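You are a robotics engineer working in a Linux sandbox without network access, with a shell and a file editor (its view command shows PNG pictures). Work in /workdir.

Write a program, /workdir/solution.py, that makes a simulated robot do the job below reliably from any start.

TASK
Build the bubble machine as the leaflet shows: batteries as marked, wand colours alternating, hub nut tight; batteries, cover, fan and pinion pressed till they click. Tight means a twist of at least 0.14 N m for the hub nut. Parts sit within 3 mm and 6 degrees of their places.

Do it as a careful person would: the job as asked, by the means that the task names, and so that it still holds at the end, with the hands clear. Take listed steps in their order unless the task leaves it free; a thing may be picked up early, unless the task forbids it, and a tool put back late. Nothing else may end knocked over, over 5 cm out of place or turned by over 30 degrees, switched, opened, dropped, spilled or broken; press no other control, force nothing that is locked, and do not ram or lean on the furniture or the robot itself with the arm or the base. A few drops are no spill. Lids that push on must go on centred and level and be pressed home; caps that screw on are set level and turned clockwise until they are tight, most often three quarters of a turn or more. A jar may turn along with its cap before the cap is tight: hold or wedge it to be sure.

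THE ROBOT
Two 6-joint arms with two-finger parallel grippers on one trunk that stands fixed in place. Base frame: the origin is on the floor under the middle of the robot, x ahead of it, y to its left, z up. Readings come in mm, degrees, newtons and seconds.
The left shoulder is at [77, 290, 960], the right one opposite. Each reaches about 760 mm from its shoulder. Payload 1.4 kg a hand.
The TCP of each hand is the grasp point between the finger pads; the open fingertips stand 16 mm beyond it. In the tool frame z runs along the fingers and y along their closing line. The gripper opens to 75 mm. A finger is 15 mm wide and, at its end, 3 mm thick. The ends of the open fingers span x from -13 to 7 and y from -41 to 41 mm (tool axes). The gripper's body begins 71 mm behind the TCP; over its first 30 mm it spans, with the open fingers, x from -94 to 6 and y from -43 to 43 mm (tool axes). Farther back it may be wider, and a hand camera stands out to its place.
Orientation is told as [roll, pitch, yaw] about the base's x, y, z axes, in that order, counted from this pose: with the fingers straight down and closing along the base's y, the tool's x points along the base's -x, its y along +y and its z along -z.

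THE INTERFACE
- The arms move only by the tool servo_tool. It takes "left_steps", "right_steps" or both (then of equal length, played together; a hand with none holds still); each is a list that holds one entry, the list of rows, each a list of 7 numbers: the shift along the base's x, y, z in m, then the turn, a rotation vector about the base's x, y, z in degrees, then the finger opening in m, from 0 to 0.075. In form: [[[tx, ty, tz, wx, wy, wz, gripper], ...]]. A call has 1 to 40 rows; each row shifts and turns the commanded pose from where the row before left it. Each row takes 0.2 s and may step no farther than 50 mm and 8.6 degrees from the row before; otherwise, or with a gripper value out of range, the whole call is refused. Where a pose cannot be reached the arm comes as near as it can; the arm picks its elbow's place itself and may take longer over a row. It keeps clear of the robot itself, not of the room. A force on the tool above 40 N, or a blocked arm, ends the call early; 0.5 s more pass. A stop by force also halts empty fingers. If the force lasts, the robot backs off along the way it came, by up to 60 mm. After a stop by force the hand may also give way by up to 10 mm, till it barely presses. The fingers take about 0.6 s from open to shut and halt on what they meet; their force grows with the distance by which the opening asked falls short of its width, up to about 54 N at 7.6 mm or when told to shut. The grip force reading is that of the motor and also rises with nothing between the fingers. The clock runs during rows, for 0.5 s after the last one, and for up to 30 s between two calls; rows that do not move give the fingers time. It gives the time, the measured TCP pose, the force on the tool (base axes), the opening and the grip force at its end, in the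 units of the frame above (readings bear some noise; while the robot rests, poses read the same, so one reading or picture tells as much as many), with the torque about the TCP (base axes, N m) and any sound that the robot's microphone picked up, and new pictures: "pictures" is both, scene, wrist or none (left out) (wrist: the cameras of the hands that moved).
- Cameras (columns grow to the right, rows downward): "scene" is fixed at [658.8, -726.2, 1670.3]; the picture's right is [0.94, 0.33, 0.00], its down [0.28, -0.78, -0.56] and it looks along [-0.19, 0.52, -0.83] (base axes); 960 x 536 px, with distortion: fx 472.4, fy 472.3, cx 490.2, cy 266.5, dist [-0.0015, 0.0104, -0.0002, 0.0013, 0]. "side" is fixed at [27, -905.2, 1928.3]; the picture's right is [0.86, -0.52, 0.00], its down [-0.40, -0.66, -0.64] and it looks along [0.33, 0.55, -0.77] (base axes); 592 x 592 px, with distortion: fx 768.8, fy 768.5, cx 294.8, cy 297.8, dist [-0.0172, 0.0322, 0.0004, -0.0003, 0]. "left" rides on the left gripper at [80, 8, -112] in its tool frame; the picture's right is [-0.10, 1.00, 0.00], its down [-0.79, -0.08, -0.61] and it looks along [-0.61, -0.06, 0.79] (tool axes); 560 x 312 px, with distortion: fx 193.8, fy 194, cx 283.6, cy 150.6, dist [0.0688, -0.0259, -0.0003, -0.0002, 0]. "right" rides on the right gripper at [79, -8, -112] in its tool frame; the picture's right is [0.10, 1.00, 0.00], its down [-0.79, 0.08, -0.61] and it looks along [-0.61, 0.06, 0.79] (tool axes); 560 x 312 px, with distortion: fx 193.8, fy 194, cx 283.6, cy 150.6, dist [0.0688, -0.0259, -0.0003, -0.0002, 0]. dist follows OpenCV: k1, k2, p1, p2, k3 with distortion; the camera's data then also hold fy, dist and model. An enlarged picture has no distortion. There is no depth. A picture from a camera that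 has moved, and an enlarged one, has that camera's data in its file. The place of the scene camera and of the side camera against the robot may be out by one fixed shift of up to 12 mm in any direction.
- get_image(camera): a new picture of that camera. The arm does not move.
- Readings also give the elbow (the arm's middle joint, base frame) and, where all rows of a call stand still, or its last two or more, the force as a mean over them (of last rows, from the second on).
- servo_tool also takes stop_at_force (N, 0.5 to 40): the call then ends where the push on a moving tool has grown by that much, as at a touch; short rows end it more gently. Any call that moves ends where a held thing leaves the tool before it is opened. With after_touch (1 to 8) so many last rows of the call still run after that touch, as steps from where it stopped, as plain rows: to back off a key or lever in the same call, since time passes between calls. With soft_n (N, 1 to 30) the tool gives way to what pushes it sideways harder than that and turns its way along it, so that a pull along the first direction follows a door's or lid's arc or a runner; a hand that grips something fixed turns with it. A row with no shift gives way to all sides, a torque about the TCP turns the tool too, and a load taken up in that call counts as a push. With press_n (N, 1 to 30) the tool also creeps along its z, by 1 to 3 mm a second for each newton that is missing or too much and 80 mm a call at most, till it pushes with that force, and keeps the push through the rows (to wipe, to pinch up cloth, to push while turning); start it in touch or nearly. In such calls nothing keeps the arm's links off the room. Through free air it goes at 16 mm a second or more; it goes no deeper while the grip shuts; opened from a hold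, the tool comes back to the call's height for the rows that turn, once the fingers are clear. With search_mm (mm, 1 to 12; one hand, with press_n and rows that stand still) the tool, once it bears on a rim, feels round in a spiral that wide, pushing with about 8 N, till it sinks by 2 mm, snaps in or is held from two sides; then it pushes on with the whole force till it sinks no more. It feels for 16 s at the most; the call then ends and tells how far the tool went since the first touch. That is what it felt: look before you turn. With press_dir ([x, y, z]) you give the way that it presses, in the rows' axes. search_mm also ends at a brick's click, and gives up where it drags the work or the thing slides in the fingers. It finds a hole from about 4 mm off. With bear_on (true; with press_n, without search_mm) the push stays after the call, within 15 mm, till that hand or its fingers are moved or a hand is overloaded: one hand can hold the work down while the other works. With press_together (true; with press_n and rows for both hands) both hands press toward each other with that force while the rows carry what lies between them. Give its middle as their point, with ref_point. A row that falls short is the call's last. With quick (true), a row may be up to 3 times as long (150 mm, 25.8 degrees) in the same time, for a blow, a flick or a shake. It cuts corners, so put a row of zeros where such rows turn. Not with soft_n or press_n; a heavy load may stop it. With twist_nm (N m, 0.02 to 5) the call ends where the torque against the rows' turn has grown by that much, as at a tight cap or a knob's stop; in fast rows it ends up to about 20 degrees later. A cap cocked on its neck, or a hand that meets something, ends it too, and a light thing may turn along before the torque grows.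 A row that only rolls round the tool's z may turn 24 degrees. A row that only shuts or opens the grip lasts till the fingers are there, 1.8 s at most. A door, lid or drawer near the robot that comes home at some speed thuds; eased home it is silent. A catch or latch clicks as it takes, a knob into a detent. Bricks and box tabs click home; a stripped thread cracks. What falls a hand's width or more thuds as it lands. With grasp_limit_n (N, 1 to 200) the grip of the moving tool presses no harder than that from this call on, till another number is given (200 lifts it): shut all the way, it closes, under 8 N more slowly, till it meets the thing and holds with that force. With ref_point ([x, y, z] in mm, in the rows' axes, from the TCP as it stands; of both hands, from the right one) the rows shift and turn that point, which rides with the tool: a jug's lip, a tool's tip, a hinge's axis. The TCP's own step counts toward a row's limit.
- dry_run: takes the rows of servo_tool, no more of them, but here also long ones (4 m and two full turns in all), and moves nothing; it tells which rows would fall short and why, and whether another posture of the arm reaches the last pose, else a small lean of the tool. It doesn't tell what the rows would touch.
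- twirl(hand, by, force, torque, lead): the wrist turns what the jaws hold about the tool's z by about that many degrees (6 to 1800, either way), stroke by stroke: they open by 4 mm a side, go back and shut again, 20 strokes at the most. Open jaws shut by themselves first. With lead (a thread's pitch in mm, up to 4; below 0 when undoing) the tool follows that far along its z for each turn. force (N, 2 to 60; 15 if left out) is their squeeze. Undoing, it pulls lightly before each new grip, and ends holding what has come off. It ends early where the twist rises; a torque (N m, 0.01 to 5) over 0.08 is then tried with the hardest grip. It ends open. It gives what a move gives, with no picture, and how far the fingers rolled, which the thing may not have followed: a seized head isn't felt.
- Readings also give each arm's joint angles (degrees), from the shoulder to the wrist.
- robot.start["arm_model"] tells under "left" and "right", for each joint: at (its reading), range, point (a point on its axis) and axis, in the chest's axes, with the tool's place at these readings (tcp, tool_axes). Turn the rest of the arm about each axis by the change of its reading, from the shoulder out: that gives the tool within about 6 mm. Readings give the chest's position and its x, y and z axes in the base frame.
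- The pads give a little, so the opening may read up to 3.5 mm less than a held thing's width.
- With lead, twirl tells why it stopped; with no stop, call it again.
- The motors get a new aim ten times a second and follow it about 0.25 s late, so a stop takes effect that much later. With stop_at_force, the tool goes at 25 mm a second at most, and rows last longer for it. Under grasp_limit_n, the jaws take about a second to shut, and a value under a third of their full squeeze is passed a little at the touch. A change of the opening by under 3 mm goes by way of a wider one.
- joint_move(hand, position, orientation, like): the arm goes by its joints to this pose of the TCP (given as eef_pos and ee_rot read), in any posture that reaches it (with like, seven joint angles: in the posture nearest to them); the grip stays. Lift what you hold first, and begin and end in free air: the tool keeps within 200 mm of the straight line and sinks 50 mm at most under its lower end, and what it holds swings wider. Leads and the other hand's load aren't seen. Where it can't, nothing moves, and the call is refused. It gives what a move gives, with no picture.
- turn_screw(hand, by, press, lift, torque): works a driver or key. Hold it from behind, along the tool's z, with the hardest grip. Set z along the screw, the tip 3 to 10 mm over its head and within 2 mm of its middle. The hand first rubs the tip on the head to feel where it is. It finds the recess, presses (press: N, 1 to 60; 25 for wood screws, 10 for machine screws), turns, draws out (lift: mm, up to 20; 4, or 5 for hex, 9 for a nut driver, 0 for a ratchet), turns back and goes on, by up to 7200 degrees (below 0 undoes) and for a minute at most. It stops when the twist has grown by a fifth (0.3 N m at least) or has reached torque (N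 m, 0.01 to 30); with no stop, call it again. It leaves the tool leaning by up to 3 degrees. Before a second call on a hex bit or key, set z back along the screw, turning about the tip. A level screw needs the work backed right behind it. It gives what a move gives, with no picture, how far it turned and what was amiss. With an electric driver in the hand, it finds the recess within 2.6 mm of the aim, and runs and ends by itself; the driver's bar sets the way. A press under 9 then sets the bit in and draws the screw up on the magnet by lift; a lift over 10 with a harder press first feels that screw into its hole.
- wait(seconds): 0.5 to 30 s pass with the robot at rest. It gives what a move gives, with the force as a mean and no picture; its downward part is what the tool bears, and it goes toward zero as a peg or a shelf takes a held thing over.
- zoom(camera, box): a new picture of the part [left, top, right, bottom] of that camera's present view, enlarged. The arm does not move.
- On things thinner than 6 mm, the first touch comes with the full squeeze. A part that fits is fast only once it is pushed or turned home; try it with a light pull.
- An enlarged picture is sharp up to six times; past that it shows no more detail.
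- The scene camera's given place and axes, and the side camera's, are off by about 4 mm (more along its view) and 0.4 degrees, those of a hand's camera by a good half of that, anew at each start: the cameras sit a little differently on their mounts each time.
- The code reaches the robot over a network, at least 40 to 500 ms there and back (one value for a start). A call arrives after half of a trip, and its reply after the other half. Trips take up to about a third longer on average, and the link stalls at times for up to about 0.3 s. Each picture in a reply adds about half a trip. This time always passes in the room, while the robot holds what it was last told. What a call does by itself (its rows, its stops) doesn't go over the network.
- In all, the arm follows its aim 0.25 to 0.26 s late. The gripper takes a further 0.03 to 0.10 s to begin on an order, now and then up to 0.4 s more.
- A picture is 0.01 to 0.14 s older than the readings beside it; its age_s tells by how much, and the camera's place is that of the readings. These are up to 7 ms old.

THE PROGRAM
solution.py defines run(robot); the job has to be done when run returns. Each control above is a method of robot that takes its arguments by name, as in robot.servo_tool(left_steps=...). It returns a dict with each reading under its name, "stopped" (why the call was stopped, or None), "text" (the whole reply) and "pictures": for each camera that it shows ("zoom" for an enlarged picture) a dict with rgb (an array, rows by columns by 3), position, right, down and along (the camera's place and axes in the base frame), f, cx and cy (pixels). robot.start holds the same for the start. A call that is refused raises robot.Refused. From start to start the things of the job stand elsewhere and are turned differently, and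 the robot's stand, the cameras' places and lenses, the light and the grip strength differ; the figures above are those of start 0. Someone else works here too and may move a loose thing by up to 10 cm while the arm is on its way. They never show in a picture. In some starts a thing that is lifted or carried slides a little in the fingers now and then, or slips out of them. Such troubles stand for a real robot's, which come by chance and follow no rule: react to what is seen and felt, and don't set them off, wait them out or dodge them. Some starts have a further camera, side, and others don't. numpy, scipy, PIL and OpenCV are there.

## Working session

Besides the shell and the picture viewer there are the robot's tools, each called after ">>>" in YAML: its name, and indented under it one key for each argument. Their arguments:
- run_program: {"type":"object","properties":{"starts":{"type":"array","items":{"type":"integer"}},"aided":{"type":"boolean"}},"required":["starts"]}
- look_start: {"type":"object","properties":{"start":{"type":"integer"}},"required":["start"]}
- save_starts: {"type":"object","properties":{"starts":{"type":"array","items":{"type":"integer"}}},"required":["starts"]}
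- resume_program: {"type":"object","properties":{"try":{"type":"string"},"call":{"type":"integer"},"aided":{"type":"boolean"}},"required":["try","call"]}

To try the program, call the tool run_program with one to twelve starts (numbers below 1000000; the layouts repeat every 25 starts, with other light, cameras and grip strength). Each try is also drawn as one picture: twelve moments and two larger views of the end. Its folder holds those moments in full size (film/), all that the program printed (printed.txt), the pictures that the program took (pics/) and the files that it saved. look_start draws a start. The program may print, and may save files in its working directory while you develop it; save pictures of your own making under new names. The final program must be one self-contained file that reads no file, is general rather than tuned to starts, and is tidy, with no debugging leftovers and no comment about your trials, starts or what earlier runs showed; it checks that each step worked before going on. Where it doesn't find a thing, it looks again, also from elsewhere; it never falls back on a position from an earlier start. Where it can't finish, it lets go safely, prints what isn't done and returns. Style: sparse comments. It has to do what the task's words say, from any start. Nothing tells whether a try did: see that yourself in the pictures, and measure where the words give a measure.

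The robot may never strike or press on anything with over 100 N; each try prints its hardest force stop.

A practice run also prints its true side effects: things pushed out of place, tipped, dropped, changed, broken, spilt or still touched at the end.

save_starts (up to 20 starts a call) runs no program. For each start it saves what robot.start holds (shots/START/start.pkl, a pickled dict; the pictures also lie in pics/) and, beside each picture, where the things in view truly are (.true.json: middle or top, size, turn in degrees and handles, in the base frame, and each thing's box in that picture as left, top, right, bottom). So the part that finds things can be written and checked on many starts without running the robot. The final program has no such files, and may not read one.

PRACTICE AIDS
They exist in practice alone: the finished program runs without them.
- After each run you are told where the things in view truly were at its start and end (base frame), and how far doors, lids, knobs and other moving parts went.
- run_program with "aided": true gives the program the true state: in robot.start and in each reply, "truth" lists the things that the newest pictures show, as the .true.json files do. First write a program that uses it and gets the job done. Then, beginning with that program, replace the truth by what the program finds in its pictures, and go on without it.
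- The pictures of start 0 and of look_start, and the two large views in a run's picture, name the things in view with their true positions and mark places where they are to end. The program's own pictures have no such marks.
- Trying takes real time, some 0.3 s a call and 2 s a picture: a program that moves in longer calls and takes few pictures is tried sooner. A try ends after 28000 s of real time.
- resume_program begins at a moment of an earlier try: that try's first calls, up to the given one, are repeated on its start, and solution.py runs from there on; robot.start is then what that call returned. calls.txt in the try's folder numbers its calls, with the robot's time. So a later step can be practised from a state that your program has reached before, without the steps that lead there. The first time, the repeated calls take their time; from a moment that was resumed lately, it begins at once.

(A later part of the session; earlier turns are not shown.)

```bash
cd /workdir && cat src/c_parts.py src/g_plan.py
```

```text
# ---------------------------------------------------------------- the kit

DECK = 19.0


def base_shape():
    s = Shape().box((-62, -102, -16), (76, 168, 0), 4.0)
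    s.tube(27.5, 0, 6, 0, 62, 24.5).tube(30, 0, 6, 0, -62, 27.1).tube(15.5, 0, 9, 0, -62, 12.5)
    s.tube(17.5, 0, 9, 49.45, 25.2, 14.5)
    s.tube(10, 0, 26).tube(4, 26, 82.5).tube(7, 0, 26, 43).tube(3, 26, 45.2, 43)
    for side in (-1, 1):
        s.box((-23, 126.75 + side * 27.55, 0), (23, 129.25 + side * 27.55, 15.3))
        s.box((side * 13 - 3.1, 101.7, 0), (side * 13 + 3.1, 154.3, 0.6))
        for x, y in itertools.product((side * 4, side * 22), (109, 147)):
            s.box((x - 1.2, y - 1.9, 0), (x + 1.2, y + 1.9, 8.6))
    for y, across, along in ((149.4, 1.05, 5.5), (106.7, 1.05, 5.5), (106.7, 5.5, 1.05)):
        s.line(*[(-37 + i * across, y + j * along, 0) for i, j in ((-1, -1), (1, -1), (1, 1), (-1, 1), (-1, -1))])
    return s


def motor_shape(r, height):
    s = Shape(0.8).tube(r, 0.9, 4).tube(r, 4, 23).solid(r - 1, 0, 24).circle(r - 1, 24)
    return s.tube(3.9, 24, 26).tube(1.9, 26, height - 0.1)


def gear_shapes(teeth, hub, height, bore):
    pitch = teeth / 2
    shapes = Shape().tube(pitch + 0.2, 0, 6), Shape(0.5).solid(pitch - 0.7, 0, 6)
    root, tip = pitch - 1.2, pitch + 0.85
    tooth = [(root, -1, 6), (tip, -0.5, 6), (tip, -0.5, 0), (tip, 0.5, 0), (tip, 0.5, 6), (root, 1, 6)]
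    for k in range(teeth):
        corners = carry(rz(k * 360 / teeth), tooth)
        shapes[1].line(*corners).line(corners[1], corners[4])
    for s in shapes:
        s.tube(hub, 6, height, bore=bore)
    return shapes if bore else tuple(s.circle(hub - 0.8, height + 0.9) for s in shapes)


def duct_shape():
    s = Shape().tube(26.5, 1.2, 49.2).solid(25.5, 0, 50).circle(26, 50).circle(23.3, 50)
    for r in (6, 12, 18):
        s.circle(r - 0.9, 50).circle(r + 0.9, 50)
    return s


def wand_shapes():
    shapes = [Shape(0.8).box((-6, -6, 1), (6, 6, 16)).box((6, -2.5, 1), (26.4, 2.5, 15)).solid(15, 1, 3.5, 41, 0, 12)
              .circle(12, 1, 41).circle(12, 3.5, 41) for _ in range(2)]
    return shapes[0].circle(15.3, 3.5, 41), shapes[1]


def hub_shape():
    s = Shape().tube(38.5, 0, 10)
    half = [(37.8, 3.2), (27.6, 3.2), (27.6, 6.7), (14.5, 6.7)]
    for k in range(6):
        s.line(*carry(rz(60 * k), [(x, y, 10) for x, y in half] + [(x, -y, 10) for x, y in half[::-1]]))
        s.line(*carry(rz(60 * k), [(4.4, -2.55, 10), (4.4, 2.55, 10)]))
    return s


def finger_shape():
    s = Shape(0.6)
    corners = [(7, 17.17, -36), (7, 9.58, -18), (7, 6.97, -11.65), (6.5, 2.55, 15), (6, 0.1, 16), (-4.3, 0, 16),
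               (-16.9, 0, 2), (-50, 1.95, -36.8)]
    for side in (-1, 1):
        s.line(*[(x, side * (37.5 + y), z) for x, y, z in corners])
    return s


Grip = collections.namedtuple("Grip", "tool width room cost firm")


def grips(width, heights, x=0.0, across=0.0, leans=(-35, 60), room=5.0, cost=0.0, firm=True):
    """Tool poses on an upright part, with the fingertips down to these heights; the first is the best."""
    found = []
    leans = [*range(leans[0], 45, 5), *np.arange(45, leans[1] + 1, 2.5)]
    for height, yaw, lean in itertools.product(heights, (across, across + 180), leans):
        T = tool((x, 0, 0), yaw, lean) @ shift(*-PAD)
        T = shift(z=height - carry(T, TIP)[:, 2].min()) @ T
        found.append(Grip(T, width, room, cost + 0.25 * abs(height - heights[0]), firm))
    return found


class Kind:
    """A sort of part. It looks the same after a turn of period degrees about its z (0: after any turn).

    Shapes are the outline from afar and from near; entry is how far above its seat it can first touch;
    touches are points on its top by which a fingertip can drag it.
    """

    def __init__(self, name, shapes, colours, holds=(), entry=0.0, period=0, rests=(np.eye(4),), clicks=False, teeth=0,
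                 touches=()):
        self.shape, self.detail = shapes if isinstance(shapes, tuple) else (shapes, shapes)
        self.name, self.colours, self.entry, self.period = name, colours, entry, period
        self.rests, self.clicks, self.teeth, self.touches = rests, clicks, teeth, touches
        self.grips = [grip._replace(tool=inv(rests[0]) @ grip.tool) for grip in holds]
        self.turns = rz(np.arange(0, 360, period or 10))
        self.points = self.shape.edges(np.array([300.0, 200.0, 100.0]))[0][::3]
        self.middle = (self.points.min(0) + self.points.max(0)) / 2
        self.radius = norm(self.points - self.middle, axis=1).max()

    def nearest(self, T, other):
        """Of the poses that look like T, the one turned most like other."""
        M = inv(T) @ other
        angle = np.degrees(np.arctan2(M[1, 0] - M[0, 1], M[0, 0] + M[1, 1]))
        return T @ rz(angle - wrap(angle, self.period) if self.period else angle)

    def yaws(self, rest, step):
        """The headings in which a part that rests so looks different."""
        return np.arange(0, 360 if abs(rest[2, 2]) < 0.99 else max(self.period, 1), step)


def lying(r):
    return shift(z=r) @ ry(90)


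FINGERS = finger_shape()
WAND_GRIPS = grips(5, (6.5, 8.5), 17) + grips(12, (7.5, 9), cost=0.5) + grips(32.4, (7.5, 9), 10.2, 90, cost=1.5)
SHAFT_GRIPS = grips(4, (27.5,), cost=2, firm=False)
WAND_TOUCHES = [(0, 0, 16), (41, 0, 1)]
BASE = Kind("base", base_shape(), ["plain"], period=360, rests=[shift(z=DECK)])
BATTERY = Kind("battery", Shape(0.8).tube(7.1, -24.2, 24.2).circle(7.1, 9.6).tube(2.3, 24.7, 25.8),
               ["navy", "copper", "orange"], grips(14, (2.5, 3.5)), 15, rests=[lying(7)], clicks=True)
COVER = Kind("cover", Shape().box((-32.35, -26.6, -1.4), (32.35, 26.6, 22.3), 1.9), ["purple"],
             grips(54, (9,)) + grips(65, (9,), across=90, cost=0.5), 16, 180, clicks=True,
             touches=[(0, 0, 22), (20, 0, 22), (0, 15, 22), (20, 15, 22), (20, -15, 22)])
GEAR_MOTOR = Kind("gear motor", motor_shape(14, 36), ["plain"], grips(28, (11.5, 14, 17)) + SHAFT_GRIPS, 9,
                  touches=[(9, 0, 24)])
FAN_MOTOR = Kind("fan motor", motor_shape(12, 34), ["plain"], grips(24, (11.5, 14, 17)) + SHAFT_GRIPS, 9,
                 touches=[(8, 0, 24)])
PINION = Kind("pinion", gear_shapes(18, 6.5, 16, 0), ["plain"], grips(13, (8, 10)), 10, clicks=True, teeth=18,
              touches=[(0, 0, 16)])
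FAN = Kind("fan", Shape().tube(22, 0.3, 12, bore=20.1).solid(20, 0, 10).circle(5, 14), ["red"], grips(44, (3, 5)), 8,
           clicks=True, touches=[(0, 0, 14), (17, 0, 12)])
CUP = Kind("wick holder", Shape().tube(24, 1.3, 30, bore=21.3).solid(22, 0, 3).tube(13.65, 3, 14.8, bore=11.55),
           ["teal"], grips(48, (14, 20)), 6)
DUCT = Kind("fan duct", duct_shape(), ["blue"], grips(53, (30, 38)), 38)
LARGE_GEAR = Kind("large gear", gear_shapes(52, 11, 26, 4.3), ["orange", "copper"], grips(22, (11, 15)), 58, teeth=52,
                  touches=[(18, 0, 6)])
SMALL_GEAR = Kind("small gear", gear_shapes(34, 8, 18, 3.15), ["green"], grips(16, (8.5, 11)), 20, teeth=34,
                  touches=[(0, 0, 18)])
WICK = Kind("foam wick", Shape(0.8).tube(11, 1.5, 44.5).solid(9.5, 0, 46).circle(9.5, 46), ["plain"],
            grips(22, (31, 35)), 12)
HUB = Kind("wand hub", hub_shape(), ["purple"], grips(29, (6,), across=90, leans=(20, 55), room=4), 32, 60,
           touches=[(0, 0, 10), (0, 24, 10), (0, 30, 10)])
PINK = Kind("pink wand", wand_shapes(), ["pink"], WAND_GRIPS, 7, 360, touches=WAND_TOUCHES)
YELLOW = Kind("yellow wand", wand_shapes(), ["yellow"], WAND_GRIPS, 7, 360, touches=WAND_TOUCHES)
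NUT = Kind("hub nut", Shape().tube(25, 0, 2.4).solid(14.4, 2, 17).circle(13.5, 18.5), ["green"], grips(30, (6.5, 8.5)), 3.5,
           touches=[(0, 0, 18.5), (6, 0, 18.5)])
KINDS = [BATTERY, COVER, GEAR_MOTOR, FAN_MOTOR, PINION, FAN, CUP, DUCT, LARGE_GEAR, SMALL_GEAR, WICK, HUB, PINK,
         YELLOW, NUT]

# The leaflet's order: each part, what it goes on and its pose on that.
STEPS = [*[(BATTERY, BASE, shift(x, 128.7, 8.9) @ rz(-90) @ ry(90)) for x in (13, -13)],
         (COVER, BASE, shift(0, 128) @ rz(90)), (GEAR_MOTOR, BASE, shift(49.45, 25.2)), (FAN_MOTOR, BASE, shift(0, -62)),
         (PINION, GEAR_MOTOR, shift(z=26)), (FAN, FAN_MOTOR, shift(z=26)), (CUP, BASE, shift(0, 62)),
         (DUCT, BASE, shift(0, -62)), (LARGE_GEAR, BASE, shift(z=26)), (SMALL_GEAR, BASE, shift(43, 0, 26)),
         (WICK, CUP, shift(z=3)), (HUB, BASE, shift(z=52) @ rz(90)),
         *[((PINK, YELLOW)[k % 2], HUB, rz(60 * k) @ shift(21, 0, 2.8)) for k in (5, 4, 0, 3, 1, 2)],
         (NUT, BASE, shift(z=79.3))]
THREAD_LENGTH = 7.8
TIGHT = 0.14


# ---------------------------------------------------------------- planning grasps

def clearance(points, things):
    """Each point's distance from the table and from these things."""
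    room = points[:, 2] - TABLE
    for thing in things:
        near = norm(points - thing.middle, axis=1) < thing.kind.radius + 25
        if near.any():
            room[near] = np.minimum(room[near], thing.kind.shape.distance(carry(inv(thing.T), points[near])))
    return room


class Station:
    """A pose of a part, with the cost of each way in which each arm can hold it there and lift it clear."""

    def __init__(self, kind, T, arms, things, seat=False, holds=None):
        self.T, self.things, self.seat, self.grips = T, things, seat, holds or kind.grips
        self.tools = T @ kind.turns[:, None] @ np.array([grip.tool for grip in self.grips])
        self.points = carry(T, kind.points[::1 + len(kind.points) // 50])
        rise = 15 + seat * kind.entry
        steep = (self.tools[..., 2, 2] < -0.45) & (abs(self.tools[..., 2, 1]) < 0.36)
        steep &= np.array([grip.firm or not seat for grip in self.grips])
        tools = self.tools[steep]
        lean = np.degrees(np.arcsin(-tools[:, 2, 0]))
        self.costs = {}
        self.checked = np.zeros(steep.shape, bool)
        for arm in arms:
            q = arm.solve(tools)
            spare = np.minimum(arm.spare(tools), arm.spare(shift(z=rise) @ tools))
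            cost = ((lean - 10) / 22) ** 2 + (q[:, 5] / 80) ** 2 + 25 * tools[:, 2, 1] ** 2 + 10 / np.maximum(spare, 1)
            cost += ((60 if seat else 35) / np.maximum(q[:, 2] - KINK, 12)) ** 2
            self.costs[arm] = np.full(steep.shape, np.inf)
            self.costs[arm][steep] = np.where(spare > 2.5, cost, np.inf)

    def check(self, arm, index, least=0.7):
        """Makes sure that the cheapest turn of a grip leaves the hand and its view clear; tells whether that was known."""
        known = True
        while True:
            turn = self.costs[arm][:, index].argmin()
            if self.checked[turn, index] or np.isinf(self.costs[arm][turn, index]):
                return known
            grip = self.grips[index]
            points = carry(self.tools[turn, index], hand_points(grip.width + (3.5 if self.seat else 2 * grip.room)))
            margins = (clearance(points, self.things) / HAND_MARGIN).min()
            cost = np.inf if margins < least else 2 * max(2.6 - margins, 0) ** 2
            if margins >= least:
                eye = pos(self.tools[turn, index] @ arm.mount) + 10 * UP
                cost += 10 * max(hidden(self.points, eye, self.things).mean() - 0.1 - 0.15 * self.seat, 0)
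            for costs in self.costs.values():
                costs[turn, index] += cost
            self.checked[turn, index], known = True, False

    def tool(self, arm, index):
        return self.tools[self.costs[arm][:, index].argmin(), index]


Move = collections.namedtuple("Move", "arm grip take give station cost")


def route(kind, stations, arms):
    """The cheapest chain of moves from the first station to the last; empty if there is none."""
    own = np.array([grip.cost for grip in kind.grips]) + 5
    while True:
        best = np.array([[station.costs[arm].min(0) for arm in arms] for station in stations])
        total, came = np.r_[0.0, np.full(len(stations) - 1, np.inf)], {}
        for _ in range(4):
            leaving = total[:, None, None] + best
            arriving = (leaving.min(0) + own + best).reshape(len(stations), -1)
            for b in np.flatnonzero(arriving.min(1) < total):
                side, index = divmod(arriving[b].argmin(), len(own))
                total[b], came[b] = arriving[b].min(), (leaving[:, side, index].argmin(), arms[side], index)
        moves, known, b = [], True, len(stations) - 1
        while b in came:
            a, arm, index = came[b]
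            known &= stations[a].check(arm, index) & stations[b].check(arm, index)
            moves.insert(0, Move(arm, kind.grips[index], stations[a].tool(arm, index), stations[b].tool(arm, index),
                                 stations[b], total[b]))
            b = a
        if known:
            return moves


def free_places(area, things, radius):
    """Roomy places on the table: some that both arms reach and some near each."""
    low, high = area.min(0), area.max(0)
    grid = np.array([(x, y, TABLE + 8) for x in np.arange(low[0], high[0], 12) for y in np.arange(low[1], high[1], 12)
                     if cv2.pointPolygonTest(area, (float(x), float(y)), False) >= 0])
    room = np.min([thing.kind.shape.distance(carry(inv(thing.T), grid)) for thing in things], 0) - radius
    reach = [norm((grid - SHOULDER[hand])[:, :2], axis=1) for hand in HANDS]
    places = []
    for distance in (np.maximum(*reach), np.maximum(*reach), *reach):
        merit = np.minimum(room, 35) - abs(distance - 430) / 5 - 1e3 * (room < 8)
        for place in places:
            merit -= 1e3 * (norm(grid[:, :2] - place, axis=1) < 50)
        if merit.max() > -500:
            places.append(grid[merit.argmax(), :2])
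    return places


def resting_poses(thing, things, area):
    """Poses in which a thing could be set down on the table: the right way up, or as it lies."""
    kind = thing.kind
    return [shift(*place, TABLE) @ rz(yaw) @ shift(*-carry(rest, kind.middle)[:2]) @ rest
            for place in free_places(area, things, kind.radius) for rest in kind.rests
            if rest is kind.rests[0] or rest[2, :3] @ thing.T[2, :3] > 0.9 for yaw in kind.yaws(rest, 30)]


def plan(thing, seat, arms, things, area):
    """How to bring a thing to its seat: in one move, or by way of the table, where it is gripped anew."""
    kind = thing.kind
    ends = [Station(kind, thing.T, arms, things), Station(kind, seat, arms, things, True)]
    moves = route(kind, ends, arms)
    if moves and moves[-1].cost < 16:
        return moves
    stops = [Station(kind, T, arms, things) for T in resting_poses(thing, things, area)]
    return route(kind, [ends[0], *stops, ends[1]], arms)


def plan_fetch(thing, arms, things, area):
    """The best single move that brings a thing to a free place near the robot, if there is any."""
    here = Station(thing.kind, thing.T, arms, things)
    routes = [route(thing.kind, [here, Station(thing.kind, T, arms, things)], arms) for T in resting_poses(thing, things, area)]
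    return min(sum(routes, []), key=lambda move: move.cost, default=None)


def best_pose(arm, poses, things, seat=False):
    """Of these poses for the held part and their look-alikes, the one that suits the arm best."""
    grip = Grip(inv(arm.load.T), arm.width + 1, 2, 0, True)
    stations = [Station(arm.load.kind, T, [arm], things, seat, [grip]) for T in poses]
    for station in stations:
        station.check(arm, 0, 0.1)
    best = min(stations, key=lambda station: station.costs[arm].min(), default=None)
    if best is None or np.isinf(best.costs[arm].min()):
        raise Setback("it sits badly in the fingers")
    return best.tool(arm, 0) @ arm.load.T


def plan_drag(thing, arms, things):
    """An arm, the pose in which its shut fingers bear on a thing, and the shift that brings the thing nearer."""
    kind, shut = thing.kind, hand_points(0)
    spots = np.unique(np.vstack([carry(thing.T @ T, kind.touches) for T in kind.turns]).round(), axis=0) if kind.touches else []
    options = []
    for arm, point, lean, spin in itertools.product(arms, spots, range(20, 68, 3), (0, -65, 65)):
        T = tool(point, heading(point - SHOULDER[arm.hand]), lean) @ rz(spin)
        tips = carry(T, shut[shut[:, 2] > 15.9])
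        T = shift(*point - tips[tips[:, 2] < tips[:, 2].min() + 0.5].mean(0)) @ T
        spare = arm.spare(shift(z=10) @ T)
        if spare > 3:
            options.append((100 / spare + norm(point - thing.middle) / 12 + abs(spin) / 60, arm, T))
    for _, arm, T in sorted(options, key=lambda option: option[0]):
        points = carry(T, shut[shut[:, 2] < 0])
        if clearance(points, things).min() < 3 or clearance(points, [thing]).min() < 1:
            continue
        inward = heading(SHOULDER[arm.hand] - pos(T))
        points = np.vstack([points, carry(shift(z=12) @ thing.T, kind.points)])
        pulls = []
        for angle in range(-45, 46, 15):
            room = 12.0
            for length in range(10, 111, 10):
                pull = carry(rz(inward + angle), (length, 0, 0))
                room = min(room, clearance(points + pull, things).min())
                pulls.append((length * np.cos(np.radians(angle)) + 8 * room, pull))
        return arm, T, max(pulls, key=lambda pull: pull[0])[1]
    raise Setback("it is out of reach")
```

```bash
cd /workdir && cat src/d_vision.py src/z_dev.py; python sm.py '020_*'
```

```text
# ---------------------------------------------------------------- pictures

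class View:
    """A picture with its camera's pose T, whose height is in doubt by some mm; blind marks the robot's pixels."""

    def __init__(self, picture):
        self.rgb = np.ascontiguousarray(picture["rgb"])
        self.size = np.array(self.rgb.shape[1::-1])
        self.f = np.array([picture["f"], picture.get("fy", picture["f"])], float)
        self.c = np.array([picture["cx"], picture["cy"]], float) - 0.5
        self.dist = np.array(picture.get("dist", np.zeros(5)), float)
        self.T = shift(*picture["position"])
        axes = np.array([picture["right"], picture["down"], picture["along"]], float).T
        self.T[:3, :3] = Rotation.from_matrix(axes).as_matrix()
        self.blind = np.zeros(self.rgb.shape[:2], np.uint8)
        self.doubt = 0.0
        self._tensor = None

    def project(self, points):
        local = carry(inv(self.T), points)
        depth = np.maximum(local[..., 2], 1.0)
        x, y = local[..., 0] / depth, local[..., 1] / depth
        k1, k2, p1, p2, _ = self.dist
        r2 = np.minimum(x * x + y * y, 3.0)
        gain = 1 + k1 * r2 + k2 * r2 * r2
        return np.stack([x * gain + 2 * p1 * x * y + p2 * (r2 + 2 * x * x),
                         y * gain + 2 * p2 * x * y + p1 * (r2 + 2 * y * y)], -1) * self.f + self.c

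    def on_plane(self, pixels, z):
        K = np.array([[self.f[0], 0, self.c[0]], [0, self.f[1], self.c[1]], [0, 0, 1]])
        flat = cv2.undistortPoints(np.array(pixels, float).reshape(-1, 1, 2), K, self.dist)[:, 0]
        rays = np.c_[flat, np.ones(len(flat))] @ self.T[:3, :3].T
        return pos(self.T) + rays * ((z - self.T[2, 3]) / np.minimum(rays[:, 2], -1e-3))[:, None]

    def scale(self, points):
        """Pixels per mm at these points."""
        return self.f[0] / np.maximum((points - pos(self.T)) @ self.T[:3, 2], 20.0)

    def shows(self, pixels, border=3):
        inside = ((pixels >= border) & (pixels <= self.size - 1 - border)).all(-1)
        at = np.clip(pixels + 0.5, 0, self.size - 1).astype(int)
        return inside & (self.blind[at[..., 1], at[..., 0]] == 0)

    def cover(self, corners):
        cv2.fillConvexPoly(self.blind, cv2.convexHull(np.round(self.project(corners)).astype(np.int32)), 1)

    def box(self, points, border):
        """The part of the picture to enlarge so as to show these points with a border in mm."""
        pixels = np.clip(self.project(points), 0, self.size)
        low, high = pixels.min(0), pixels.max(0)
        share = ((high - low + 2 * border * self.scale(points).mean()) / self.size).max()
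        size = self.size * np.clip(share, 1 / 6, 0.95)
        corner = np.clip((low + high - size) / 2, 0, self.size - size)
        return [int(n) for n in np.round(np.r_[corner, corner + size])]

    def tensor(self):
        """Products of the colour gradients, in units of the picture's grain."""
        if self._tensor is None:
            mix = np.float32([[0.3, 0.5, 0.2], [0.9, -0.9, 0], [-0.35, -0.35, 0.7]])
            image = cv2.transform(np.sqrt(cv2.GaussianBlur(self.rgb.astype(np.float32), (0, 0), 0.9) + 25), mix)
            gx, gy = cv2.Scharr(image, -1, 1, 0, scale=1 / 32), cv2.Scharr(image, -1, 0, 1, scale=1 / 32)
            tensor = np.dstack([(gx * gx).sum(2), (gx * gy).sum(2), (gy * gy).sum(2)])
            self._tensor = tensor / np.float32(np.percentile((tensor[..., 0] + tensor[..., 2])[::3, ::3], 40) + 4e-4)
        return self._tensor


def response(tensor, nx, ny):
    """How clearly, from 0 to 1, an edge runs across the normal (nx, ny), and its raw strength."""
    across = tensor[..., 0] * nx * nx + 2 * tensor[..., 1] * nx * ny + tensor[..., 2] * ny * ny
    along = tensor[..., 0] + tensor[..., 2] - across
    return across / (across + 8 * along + 9), np.sqrt(np.maximum(across, 0))


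def outline(view, bodies, blockers=(), spacing=2.5, clip=True):
    """Points and tangents of the edges of bodies, pairs of a shape and its pose, that the view shows."""
    eye = pos(view.T)
    points, tangents = [], []
    for shape, T in bodies:
        p, t = shape.edges(carry(inv(T), eye))
        p, t = carry(T, p), t @ T[:3, :3].T
        pixels = view.project(p)
        length = np.minimum(norm(view.project(p + t * shape.pitch) - pixels, axis=1) / spacing, 1)
        keep = (np.diff(np.floor(np.cumsum(length)), prepend=0) > 0) & ((p - eye) @ view.T[:3, 2] > 25)
        if clip:
            keep &= view.shows(pixels)
        points.append(p[keep])
        tangents.append(t[keep])
    points, tangents = np.vstack(points), np.vstack(tangents)
    for group, grow in ((bodies, -0.12), (blockers, 1.0)):
        for shape, T in group:
            back = inv(T)
            keep = ~shape.hides(carry(back, points), carry(back, eye), grow)
            points, tangents = points[keep], tangents[keep]
    return points, tangents


def trace(view, points, tangents):
    pixels = view.project(points)
    along = unit(view.project(points + 0.2 * tangents) - pixels)
    return pixels, np.c_[-along[:, 1], along[:, 0]]


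def nearest_edges(tensor, pixels, normals, width):
    """For each pixel, the offset along its normal to the likeliest edge and how clear that edge is."""
    reach = int(np.clip(2.2 * width.max() + 1.5, 3, 30))
    steps = np.arange(-reach, reach + 1)
    at = (pixels[:, None] + steps[:, None] * normals[:, None]).astype(np.float32)
    along = (normals[:, None, ::-1] * [1, -1]).astype(np.float32)
    profile = sum(cv2.remap(tensor, at + k * along, None, cv2.INTER_LINEAR) for k in (-1, 0, 1)) / 3
    clear, strength = response(profile, normals[:, :1], normals[:, 1:])
    before, here, after = strength[:, :-2], strength[:, 1:-1], strength[:, 2:]
    offset = steps[1:-1] + np.clip(0.5 * (after - before) / np.maximum(2 * here - before - after, 1e-6), -0.5, 0.5)
    clear = clear[:, 1:-1] * (here >= before) * (here > after)
    best = (clear * here ** 0.25 * np.exp(-0.5 * (offset / width[:, None]) ** 2)).argmax(1)
    rows = np.arange(len(pixels))
    return offset[rows, best], clear[rows, best]


class Fit:
    """Moves rigid bodies onto the edges in pictures; sigma tells how freely, in the axes of frame."""

    def __init__(self, views, bodies, frame, sigma, blockers=(), tensors=None):
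        self.views, self.bodies, self.frame, self.blockers = views, bodies, frame, blockers
        self.tensors = tensors or [view.tensor() for view in views]
        self.prior = np.diag(1 / np.maximum(np.array(sigma, float), 1e-3) ** 2)
        self.d = np.zeros(6)
        self.information = self.prior
        self.score, self.count = 0.0, 0

    def change(self, d=None):
        return self.frame @ motion(self.d if d is None else d) @ inv(self.frame)

    def placed(self, d=None):
        change = self.change(d)
        return [(shape, change @ T) for shape, T in self.bodies]

    def _slopes(self, view, points, pixels, normals):
        axes = self.frame[:3, :3].T
        pull = np.stack([((view.project(points + 0.05 * e) - pixels) * normals).sum(1) for e in np.eye(3)], 1) / 0.05
        lever = points - carry(self.frame, self.d[:3])
        return np.c_[pull @ axes.T, np.radians(np.cross(lever, pull) @ axes.T)]

    def _solve(self, slopes, offsets, weights):
        self.information = self.prior + slopes.T @ (slopes * weights[:, None])
        self.d = self.d + np.linalg.solve(self.information, slopes.T @ (offsets * weights) - self.prior @ self.d)

    def refine(self, widths=(2.0, 1.3, 0.8, 0.5, 0.35)):
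        """Widths, in mm, narrow the band in which edges are looked for."""
        for width in widths:
            back = inv(self.change())
            outlines = [outline(view, self.placed(), self.blockers) for view in self.views]
            for _ in range(2):
                step, rows = self.change() @ back, []
                for view, tensor, (points, tangents) in zip(self.views, self.tensors, outlines):
                    if len(points) < 4:
                        continue
                    points = carry(step, points)
                    pixels, normals = trace(view, points, tangents @ step[:3, :3].T)
                    scale = view.scale(points)
                    band = np.hypot(width * scale, 0.7)
                    offsets, clear = nearest_edges(tensor, pixels, normals, band)
                    match = clear * np.exp(-0.5 * (offsets / band) ** 2)
                    weights = match / (6 * (0.3 ** 2 + (0.15 * scale) ** 2))
                    rows.append(np.c_[self._slopes(view, points, pixels, normals), offsets, weights, match])
                if not rows:
                    self.score, self.count = 0.0, 0
                    return self
                rows = np.vstack(rows)
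                self._solve(rows[:, :6], rows[:, 6], rows[:, 7])
                self.score, self.count = rows[:, 8].sum() / (len(rows) + 8), len(rows)
        return self

    def search(self, radius, starts=(np.zeros(6),), keep=3, cell=1.0, widths=(1.3, 0.8, 0.5, 0.35)):
        """Slides each start over radius pixels of the first view, on cells of that many pixels."""
        view = self.views[0]
        traces = []
        for d in starts:
            points, tangents = outline(view, self.placed(d), self.blockers, spacing=2.5 * cell, clip=False)
            pixels, normals = trace(view, points, tangents)
            near = ((pixels > -0.3 * radius) & (pixels < view.size + 0.3 * radius)).all(1)
            thin = np.flatnonzero(near)[::1 + near.sum() // 350]
            if len(thin) > 8:
                traces.append((np.array(d, float), points[thin], pixels[thin], normals[thin]))
        if not traces:
            return self
        reach = int(radius / cell) + 1
        everywhere = np.vstack([t[2] for t in traces])
        corner = everywhere.min(0) - (reach + 2) * cell
        size = ((everywhere.max(0) - corner) / cell).astype(int) + reach + 4
        tensor = cv2.GaussianBlur(self.tensors[0] * (view.blind == 0)[..., None], (0, 0), 0.5 * cell)
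        tensor = cv2.warpAffine(tensor, np.c_[np.eye(2) * cell, corner], tuple(int(n) for n in size),
                                flags=cv2.INTER_LINEAR | cv2.WARP_INVERSE_MAP)
        maps = [response(tensor, float(np.cos(a)), float(np.sin(a)))[0] for a in np.arange(12) * np.pi / 12]
        peaks = []
        for d, points, pixels, normals in traces:
            total = np.zeros((2 * reach + 1,) * 2, np.float32)
            bins = np.round(heading(normals) / 15).astype(int) % 12
            for k, (u, v) in zip(bins, np.round((pixels - corner) / cell).astype(int)):
                total += maps[k][v - reach:v + reach + 1, u - reach:u + reach + 1]
            for _ in range(keep):
                _, top, _, at = cv2.minMaxLoc(total)
                peaks.append((top / len(bins), d, points, pixels + (np.array(at) - reach) * cell, normals))
                cv2.circle(total, at, 3, 0, -1)
        results = []
        for _, d, points, goal, normals in sorted(peaks, key=lambda peak: -peak[0])[:keep]:
            self.d = d
            home = carry(inv(self.change()), points)
            for _ in range(3):
                points = carry(self.change(), home)
                pixels = view.project(points)
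                self._solve(self._slopes(view, points, pixels, normals), ((goal - pixels) * normals).sum(1),
                            np.full(len(points), 4 / (cell ** 2 * len(points))))
            self.refine(widths)
            unlikely = 0.002 * self.d @ self.prior @ self.d
            results.append((self.score - unlikely, self.score, self.count, self.d, self.information))
        _, self.score, self.count, self.d, self.information = max(results, key=lambda result: result[0])
        return self




# ---- dev only
import pickle, time, traceback, sys, base64, zlib
np.set_printoptions(precision=2, suppress=True, linewidth=200)
DEV = dict(n=0, t=0.0, fits=[], calls=[], out=None, states={}, b=None)
SHAPE_NAMES = {id(FINGERS): ("fingers", 0)}
for _k in KINDS + [BASE]:
    SHAPE_NAMES[id(_k.detail)] = (_k.name, 1)
    SHAPE_NAMES[id(_k.shape)] = (_k.name, 0)


def log(tag, fit=None, *words):
    line = f"[{DEV['n']} {DEV['t']:.0f}s] {tag} " + " ".join(f"{w:.2f}" if isinstance(w, float) else str(w) for w in words)
    if fit is not None:
        line += f" #{len(DEV['fits'])} score {fit.score:.2f} n{fit.count} d{fit.d} sd{np.sqrt(np.diag(inv(fit.information)))}"
        DEV["fits"].append(dict(tag=tag, n=DEV["n"], views=[(v.id, v.T.copy(), cv2.imencode(".png", v.blind)[1]) for v in fit.views],
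                                bodies=[(SHAPE_NAMES[id(s)], T) for s, T in fit.bodies],
                                blockers=[(SHAPE_NAMES[id(s)], T) for s, T in fit.blockers],
                                frame=fit.frame, prior=fit.prior, d=fit.d, score=fit.score))
    if DEV["out"]:
        DEV["out"].write(line + "\n")
        DEV["out"].flush()


_view_init = View.__init__


def _view(self, picture):
    _view_init(self, picture)
    self.id = picture.get("id")


View.__init__ = _view


class Spy:
    def __init__(self, robot):
        self.robot, self.start, self.Refused = robot, robot.start, robot.Refused
        if "STATE" in globals():
            DEV["n"] = FIRST
            self.start = dict(self.wait(seconds=0.5))
            self.start["pictures"] = {c: self.get_image(camera=c)["pictures"][c] for c in [*HANDS, *pickle.loads(STATE)["cams"]]}

    def __getattr__(self, name):
        def call(**k):
            r = getattr(self.robot, name)(**k)
            DEV["n"] += 1
            DEV["t"] = r.get("t", DEV["t"])
            for c, p in (r.get("pictures") or {}).items():
                p["id"] = DEV["n"]
            DEV["calls"].append((DEV["n"], name, k, {a: b for a, b in r.items() if a != "pictures"}))
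            odd = [l for l in r["text"].split("\n") if not l.startswith(("t:", "left_", "right_", "chest", "left joints", "right joints"))]
            if odd and name not in ("zoom", "get_image"):
                log("SAID", None, " | ".join(odd))
            return r
        return call


def snapshot(b):
    pack = lambda t: t and (t.kind.name, t.T, t.score)
    return pickle.dumps(dict(
        fitted=[pack(t) for t in b.fitted], loose=[pack(t) for t in b.loose], cams={c: v.T for c, v in b.cameras.items()},
        rest={k: v for k, v in b.__dict__.items() if k in ("registered", "area")},
        arms=[{**{k: v for k, v in a.__dict__.items() if k != "robot"}, "load": pack(a.load)} for a in b.arms]))


def checkpoint(b):
    DEV["states"][DEV["n"]] = snapshot(b)


def restore(b, data):
    s = pickle.loads(data)
    kinds = {k.name: k for k in KINDS + [BASE]}
    unpack = lambda t: t and Thing(kinds[t[0]], t[1], t[2])
    b.fitted, b.loose = [unpack(t) for t in s["fitted"]], [unpack(t) for t in s["loose"]]
    for c, T in s["cams"].items():
        b.cameras[c].T = T
    b.__dict__.update(s["rest"])
    for t in b.fitted[1:]:
        t.parent = next(f for f in b.fitted if f.kind is next(s[1] for s in STEPS if s[0] is t.kind))
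    for a, d in zip(b.arms, s["arms"]):
        a.__dict__.update({**d, "load": unpack(d["load"])})


_run = globals().get("run")


def run(robot):
    DEV["out"] = open("log.txt", "w")
    t0 = time.time()
    try:
        globals().get("experiment", _run)(Spy(robot))
    except Exception:
        print(traceback.format_exc()[-200:])
        log(traceback.format_exc())
    finally:
        print(f"calls {DEV['n']} sim {DEV['t']:.0f} wall {time.time() - t0:.0f} cpu {time.process_time():.0f}")
        pickle.dump({k: DEV[k] for k in ("fits", "calls", "states")}, open("log.pkl", "wb"))
020_start0 |48 battery:l ok |82 battery:l ok |116 cover:l ok |149 gear motor:l ok |180 fan motor:l ok |215 pinion:l h p ok |257 fan:l ok |289 wick holder:r ok |333 fan duct:l ok |373 large gear:l px2 ok |429 small gear:r ok |468 foam wick:r ok |504 wand hub:r ok |540 yellow wand:r ok |571 pink wand:r p R(3.2,4,0.19) R(0.3,5,0.11) R(0.8,4,0.09) !619 does not sright BASE MOVED 5.53 |634 pink wand:r px10 !719 does not go in |730 pink wand:r px7 R(4.6,2,0.11) R(2.1,8,0.07) R(1.6,5,0.09) !822 does not sright |883 pink wand:r !894 not where was |955 pink wand:r ok |990 pink wand:rr h !995 not where was |1077 pink wand: DRAG pink wand !1079 not where was
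020_start1 |47 battery:l ok |83 battery:l ok |119 cover:l ok |152 gear motor:l !188 the arm cannot go there gone fan
020_start11 |54 battery:l ok |89 battery:l gone gear motor !92 something has been moved |93 battery:l ok |129 cover:l ok |161 gear motor:r ok |193 fan motor:r ok |227 pinion:l p ok |265 fan:l !295 stopped in row 5 (left hand): the arm was !304 again the arm cannot go there |312 fan:r ok |347 wick holder:r ok |382 fan duct:r ok |420 large gear:l ok |462 small gear:l ok |497 foam wick:r ok |532 wand hub:r ok |565 yellow wand:r !578 sits badly in the fingers |590 yellow wand:r ok |620 pink wand:r R(2.0,5,0.2) R(3.0,3,0.31) R(1.5,6,0.41) !664 does not sright |665 pink wand:r R(2.3,4,0.24) R(2.2,2,0.48) |699 pink wand:r R(1.1,8,0.4) R(1.3,3,0.61) |739 yellow wand:r R(3.5,2,0.51) ok |774 yellow wand:r R(2.7,3,0.26) R(0.9,4,0.31) |815 pink wand:r R(2.7,4,0.63) R(0.6,3,0.59) |849 hub nut:r p s !895 the machine is not where was
020_start17 |48 battery:l ok |83 battery:l ok |120 cover:l ok |155 gear motor:l ok |189 fan motor:l ok |224 pinion:l ok |253 fan:r ok |286 wick holder:r p ok |326 fan duct:l ok |364 large gear:l px3 ok |428 small gear:l h ok |460 foam wick:r ok |493 wand hub:r ok |526 yellow wand:r ok |562 pink wand:r px2 R(2.9,1,0.52) R(2.4,1,0.57) |619 pink wand:r ok |653 yellow wand:r !672 the grip missed BASE MOVED 3.17 |677 yellow wand:r !697 the hand does not get to it |698 yellow wand: DRAG yellow wand |708 yellow wand:r ok |740 yellow wand:r h !758 the hand does not get to it |759 yellow wand:r R(2.7,2,0.56) ok |802 pink wand:r R(3.8,7,0.19) R(4.2,4,0.65) R(3.7,7,0.24) !841 does not sright
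020_start18 |58 battery:l ok |93 battery:l ok |129 cover:l R(2.5,1,0.63) |165 gear motor:r ok |201 fan motor:r ok |241 pinion:l !269 stopped in row 5 (left hand): the arm was |279 pinion:r gone pinion !282 something has been moved
020_start2 FETCH yellow wand None DRAG yellow wand FETCH yellow wand None DRAG yellow wand FETCH yellow wand 8.12 |108 battery:l BASE MOVED 7.76 ok |142 battery:l ok |176 cover:l R(2.2,1,0.53) |209 gear motor:l ok |243 fan motor:r ok |276 pinion:r R(2.7,0,0.48) R(2.6,5,0.35) R(2.2,0,0.4) |323 fan:l !328 not where was |332 fan:l R(2.2,0,0.52) |365 wick holder:r ok |399 fan duct:l ok |438 large gear:l px4 ok |508 small gear:l h ok |549 foam wick:r ok |583 wand hub:r ok |617 yellow wand:r R(1.3,4,0.36) |647 pink wand:r px2 ok |700 pink wand:r ok |736 yellow wand:lr |759 yellow wand:r R(2.6,1,0.47) |791 yellow wand:r R(0.8,3,0.6) |823 pink wand:rl |844 pink wand:l ok |876 hub nut:r p sx14 R(1.8,1,0.65)
020_start3 |57 battery:l !62 not where was |66 battery:l ok |99 battery:l ok |132 cover:l ok |166 gear motor:l ok |198 fan motor:r ok |231 pinion:l px2 !276 stopped in row 5 (left hand): the arm was |286 pinion:l gone pinion !288 something has been moved |380 pinion:l !383 not where was |387 pinion:l !390 not where was |394 pinion:l !397 not where was |489 pinion:l !492 not where was |560 pinion:l !563 not where was |655 pinion:l !658 not where was |750 pinion:l !753 not where was |845 pinion:l !848 not where was |940 pinion:l !943 not where was |1035 pinion:l !1038 not where was
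020_start5 |47 battery:r ok |81 battery:r ok |118 cover:l p ok |157 gear motor:r ok |190 fan motor:r ok |224 pinion:r px2 ok |271 fan:lr |294 fan:r ok |327 wick holder:r ok |362 fan duct:r px7 ok |469 large gear:l p !501 stopped in row 4 (left hand): the arm was BASE MOVED 9.22 |511 large gear:r p ok |563 small gear:r ok |606 foam wick:r ok |640 wand hub: DRAG wand hub |650 wand hub:r px2 ok |701 yellow wand:r BASE MOVED 17.06 ok |734 pink wand:r ok |769 pink wand:r ok |805 yellow wand:r ok |836 yellow wand:r R(1.8,1,0.63) |871 pink wand:r R(3.9,3,0.21) R(2.2,9,0.47) R(2.3,8,0.23) !912 does not sright |920 pink wand: DRAG pink wand !922 not where was |927 pink wand: DRAG pink wand !929 not where was |948 pink wand:lr |971 pink wand:r !985 the grip missed |991 pink wand:r !1002 the grip missed |1008 pink wand:r !1022 the grip missed |1028 pink wand:r !1038 the grip missed |1044 pink wand:r !1055 the grip missed |1061 pink wand:r !1072 the grip missed |1078 pink wand:r !1089 the grip missed |1095 pink wand:r !1107 the grip missed
020_start8 |53 battery:l !86 the arm cannot go there |174 battery:l px10 !305 does not go in |403 battery:l px10 !533 does not go in |631 battery:l px10 !762 does not go in |836 battery: !836 out of reach |837 battery: !837 out of reach |838 battery: !838 out of reach |839 battery: !839 out of reach |840 battery: !840 out of reach |841 battery: !841 out of reach |842 battery: !842 out of reach |843 battery: !843 out of reach
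```

```bash
cd /workdir && cat src/a_geom.py | sed -n 1,176p; cat tmp/ed.py; ls runs/020_start2 runs/020_start2/film | head -40
```

```text
"""Builds the bubble machine. Lengths are in mm, angles in degrees, poses are 4x4 matrices."""
import collections
import itertools

import cv2
import numpy as np
from scipy.optimize import linear_sum_assignment
from scipy.spatial.transform import Rotation

TABLE = 740.0
HANDS = ("left", "right")
UP = np.array([0.0, 0.0, 1.0])
norm = np.linalg.norm


# ---------------------------------------------------------------- geometry

def turn(axis, angle):
    a = np.radians(np.asarray(angle, float))
    i, j = (axis + 1) % 3, (axis + 2) % 3
    T = np.zeros(a.shape + (4, 4))
    T[..., axis, axis] = T[..., 3, 3] = 1
    T[..., i, i] = T[..., j, j] = np.cos(a)
    T[..., j, i] = np.sin(a)
    T[..., i, j] = -np.sin(a)
    return T


def rx(angle):
    return turn(0, angle)


def ry(angle):
    return turn(1, angle)


def rz(angle):
    return turn(2, angle)


def shift(x=0.0, y=0.0, z=0.0):
    T = np.eye(4)
    T[:3, 3] = x, y, z
    return T


def inv(T):
    return np.linalg.inv(T)


def pos(T):
    return T[..., :3, 3]


def carry(T, points):
    return np.asarray(points, float) @ T[:3, :3].T + T[:3, 3]


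def unit(v):
    return v / np.maximum(norm(v, axis=-1, keepdims=True), 1e-9)


def wrap(angle, period=360.0):
    return (angle + period / 2) % period - period / 2


def heading(v):
    return np.degrees(np.arctan2(v[..., 1], v[..., 0]))


def yaw_of(T):
    return heading(T[..., :3, 0])


def tilt_of(T):
    return np.degrees(np.arccos(np.clip(T[2, 2], -1, 1)))


def motion(d):
    T = shift(*d[:3])
    T[:3, :3] = Rotation.from_rotvec(d[3:], degrees=True).as_matrix()
    return T


def gap(A, B):
    """The shift and the rotation vector, in base axes, that lead from pose A to pose B."""
    return np.r_[pos(B) - pos(A), Rotation.from_matrix(B[:3, :3] @ A[:3, :3].T).as_rotvec(degrees=True)]


def moved(T, d):
    out = motion(d) @ T
    out[:3, 3] = pos(T) + d[:3]
    return out


def upright(T):
    return shift(*pos(T)) @ rz(yaw_of(T))


# ---------------------------------------------------------------- the arms' kinematics

DOWN = np.diag([-1.0, 1.0, -1.0, 1.0])
SHOULDER = {"left": np.array([60.0, 300.0, 960.0]), "right": np.array([60.0, -300.0, 960.0])}
UPPER, FORE, KINK = 264.0, np.hypot(245, 60), np.degrees(np.arctan2(60, 245))
WRIST = np.array([-44.0, 0.0, -166.3])
LOWEST = np.array([-100, -60, KINK + 3, -87, -87, -117])
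HIGHEST = np.array([100, 116, 165, 87, 87, 117])


def forward(hand, q):
    return (shift(*SHOULDER[hand]) @ rz(q[0]) @ shift(20) @ ry(q[1]) @ shift(z=UPPER) @ ry(q[2] - 90)
            @ shift(245, 0, 60) @ ry(q[3] - 90) @ shift(z=-74) @ rx(q[4]) @ rz(q[5]) @ DOWN @ shift(*-WRIST))


def joints(hand, T):
    """Joint angles for one tool pose or an array of them; out of reach the elbow reads under KINK."""
    w = pos(T) + T[..., :3, :3] @ WRIST - SHOULDER[hand]
    swing = heading(w)
    M = rz(-swing) @ T @ DOWN
    pitch = np.arctan2(M[..., 0, 2], M[..., 2, 2])
    x = np.hypot(w[..., 0], w[..., 1]) - 20 + 74 * np.sin(pitch)
    z = w[..., 2] + 74 * np.cos(pitch)
    d = np.hypot(x, z)
    bend = np.arccos(np.clip((d * d - UPPER ** 2 - FORE ** 2) / (2 * UPPER * FORE), -1, 1))
    raised = np.arccos(np.clip((d * d + UPPER ** 2 - FORE ** 2) / (2 * UPPER * d), -1, 1))
    shoulder = np.degrees(np.arctan2(x, z) - raised)
    elbow = np.degrees(bend) + KINK - np.maximum(d - UPPER - FORE, 0)
    return np.stack([swing, shoulder, elbow, np.degrees(pitch) + 180 - shoulder - elbow,
                     -np.degrees(np.arcsin(np.clip(M[..., 1, 2], -1, 1))),
                     np.degrees(np.arctan2(M[..., 1, 0], M[..., 1, 1]))], -1)


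def slack(q):
    """How many degrees the tightest joint is from its end."""
    return np.minimum(q - LOWEST, HIGHEST - q).min(-1)


def tool(point, yaw, lean=0.0, roll=0.0):
    """A tool pose whose fingers lean from straight down toward the heading yaw."""
    return shift(*point) @ rz(yaw) @ ry(-np.asarray(lean)) @ rx(roll) @ DOWN




PAD = np.array([0.5, 0.0, 10.0])
TIP = np.array([[7.0, 0.0, 16.0], [-4.3, 0.0, 16.0]])


def finger_section(z):
    """The front edge's x and the thickness of a finger at this z of the tool."""
    return (np.interp(z, (-52, -36.8, 2, 16), (-94, -50, -16.9, -4.3)),
            np.interp(z, (-65, -36, -18, -11.6, 16), (28, 17.2, 9.6, 7, 2.6)))


def hand_cloud():
    """Points on the shut hand, each with the side toward which it opens."""
    rows = []
    for z in 16 - 87 * np.linspace(0, 1, 20) ** 1.5:
        front, thick = finger_section(z)
        step = min(2.3 + (16 - z) / 8, 7)
        section = list(itertools.product(np.linspace(front, 7, int((7 - front) / step) + 2), (0, thick)))
        section += [(7, y) for y in np.arange(step, thick, step)]
        rows += [(x, side * y, z, side) for x, y in section for side in (-1, 1)]
    for low, high in (((-94, -48, -101), (6, 48, -71)), ((75, -20, -134), (99, 20, -108)),
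                      ((-16, -12, -127), (75, 12, -117)), ((-12, -30, -250), (-10, 30, -101))):
        grid = itertools.product(*(np.linspace(a, b, (b - a) // 8 + 2) for a, b in zip(low, high)))
        rows += [(x, y, z, 0) for x, y, z in grid if x == high[0] or abs(y) == high[1] or z == high[2]]
    return np.array(rows)


HAND = hand_cloud()
HAND_MARGIN = np.clip(1 + norm(HAND[:, :3] - PAD, axis=1) / 25, 0, 4)


def hand_points(opening):
    return HAND[:, :3] + np.outer(HAND[:, 3], (0, opening / 2, 0))
def sub(f,*pairs):
    f='/workdir/src/'+f; s=open(f).read()
    for a,b in pairs:
        if isinstance(a,tuple):
            i=s.index(a[0]); j=s.index(a[1],i) if a[1] else len(s); s=s[:i]+b+s[j:]
        else:
            assert s.count(a)==1,(f,a,s.count(a)); s=s.replace(a,b)
    open(f,'w').write(s)
runs/020_start2:
calls.txt
film
film.png
log.pkl
log.txt
pics
printed.txt
solution.py

runs/020_start2/film:
00_0s.png
01_50s.png
02_115s.png
03_195s.png
04_304s.png
05_474s.png
06_729s.png
07_901s.png
08_1119s.png
09_1376s.png
10_1701s.png
11_1998s.png
```

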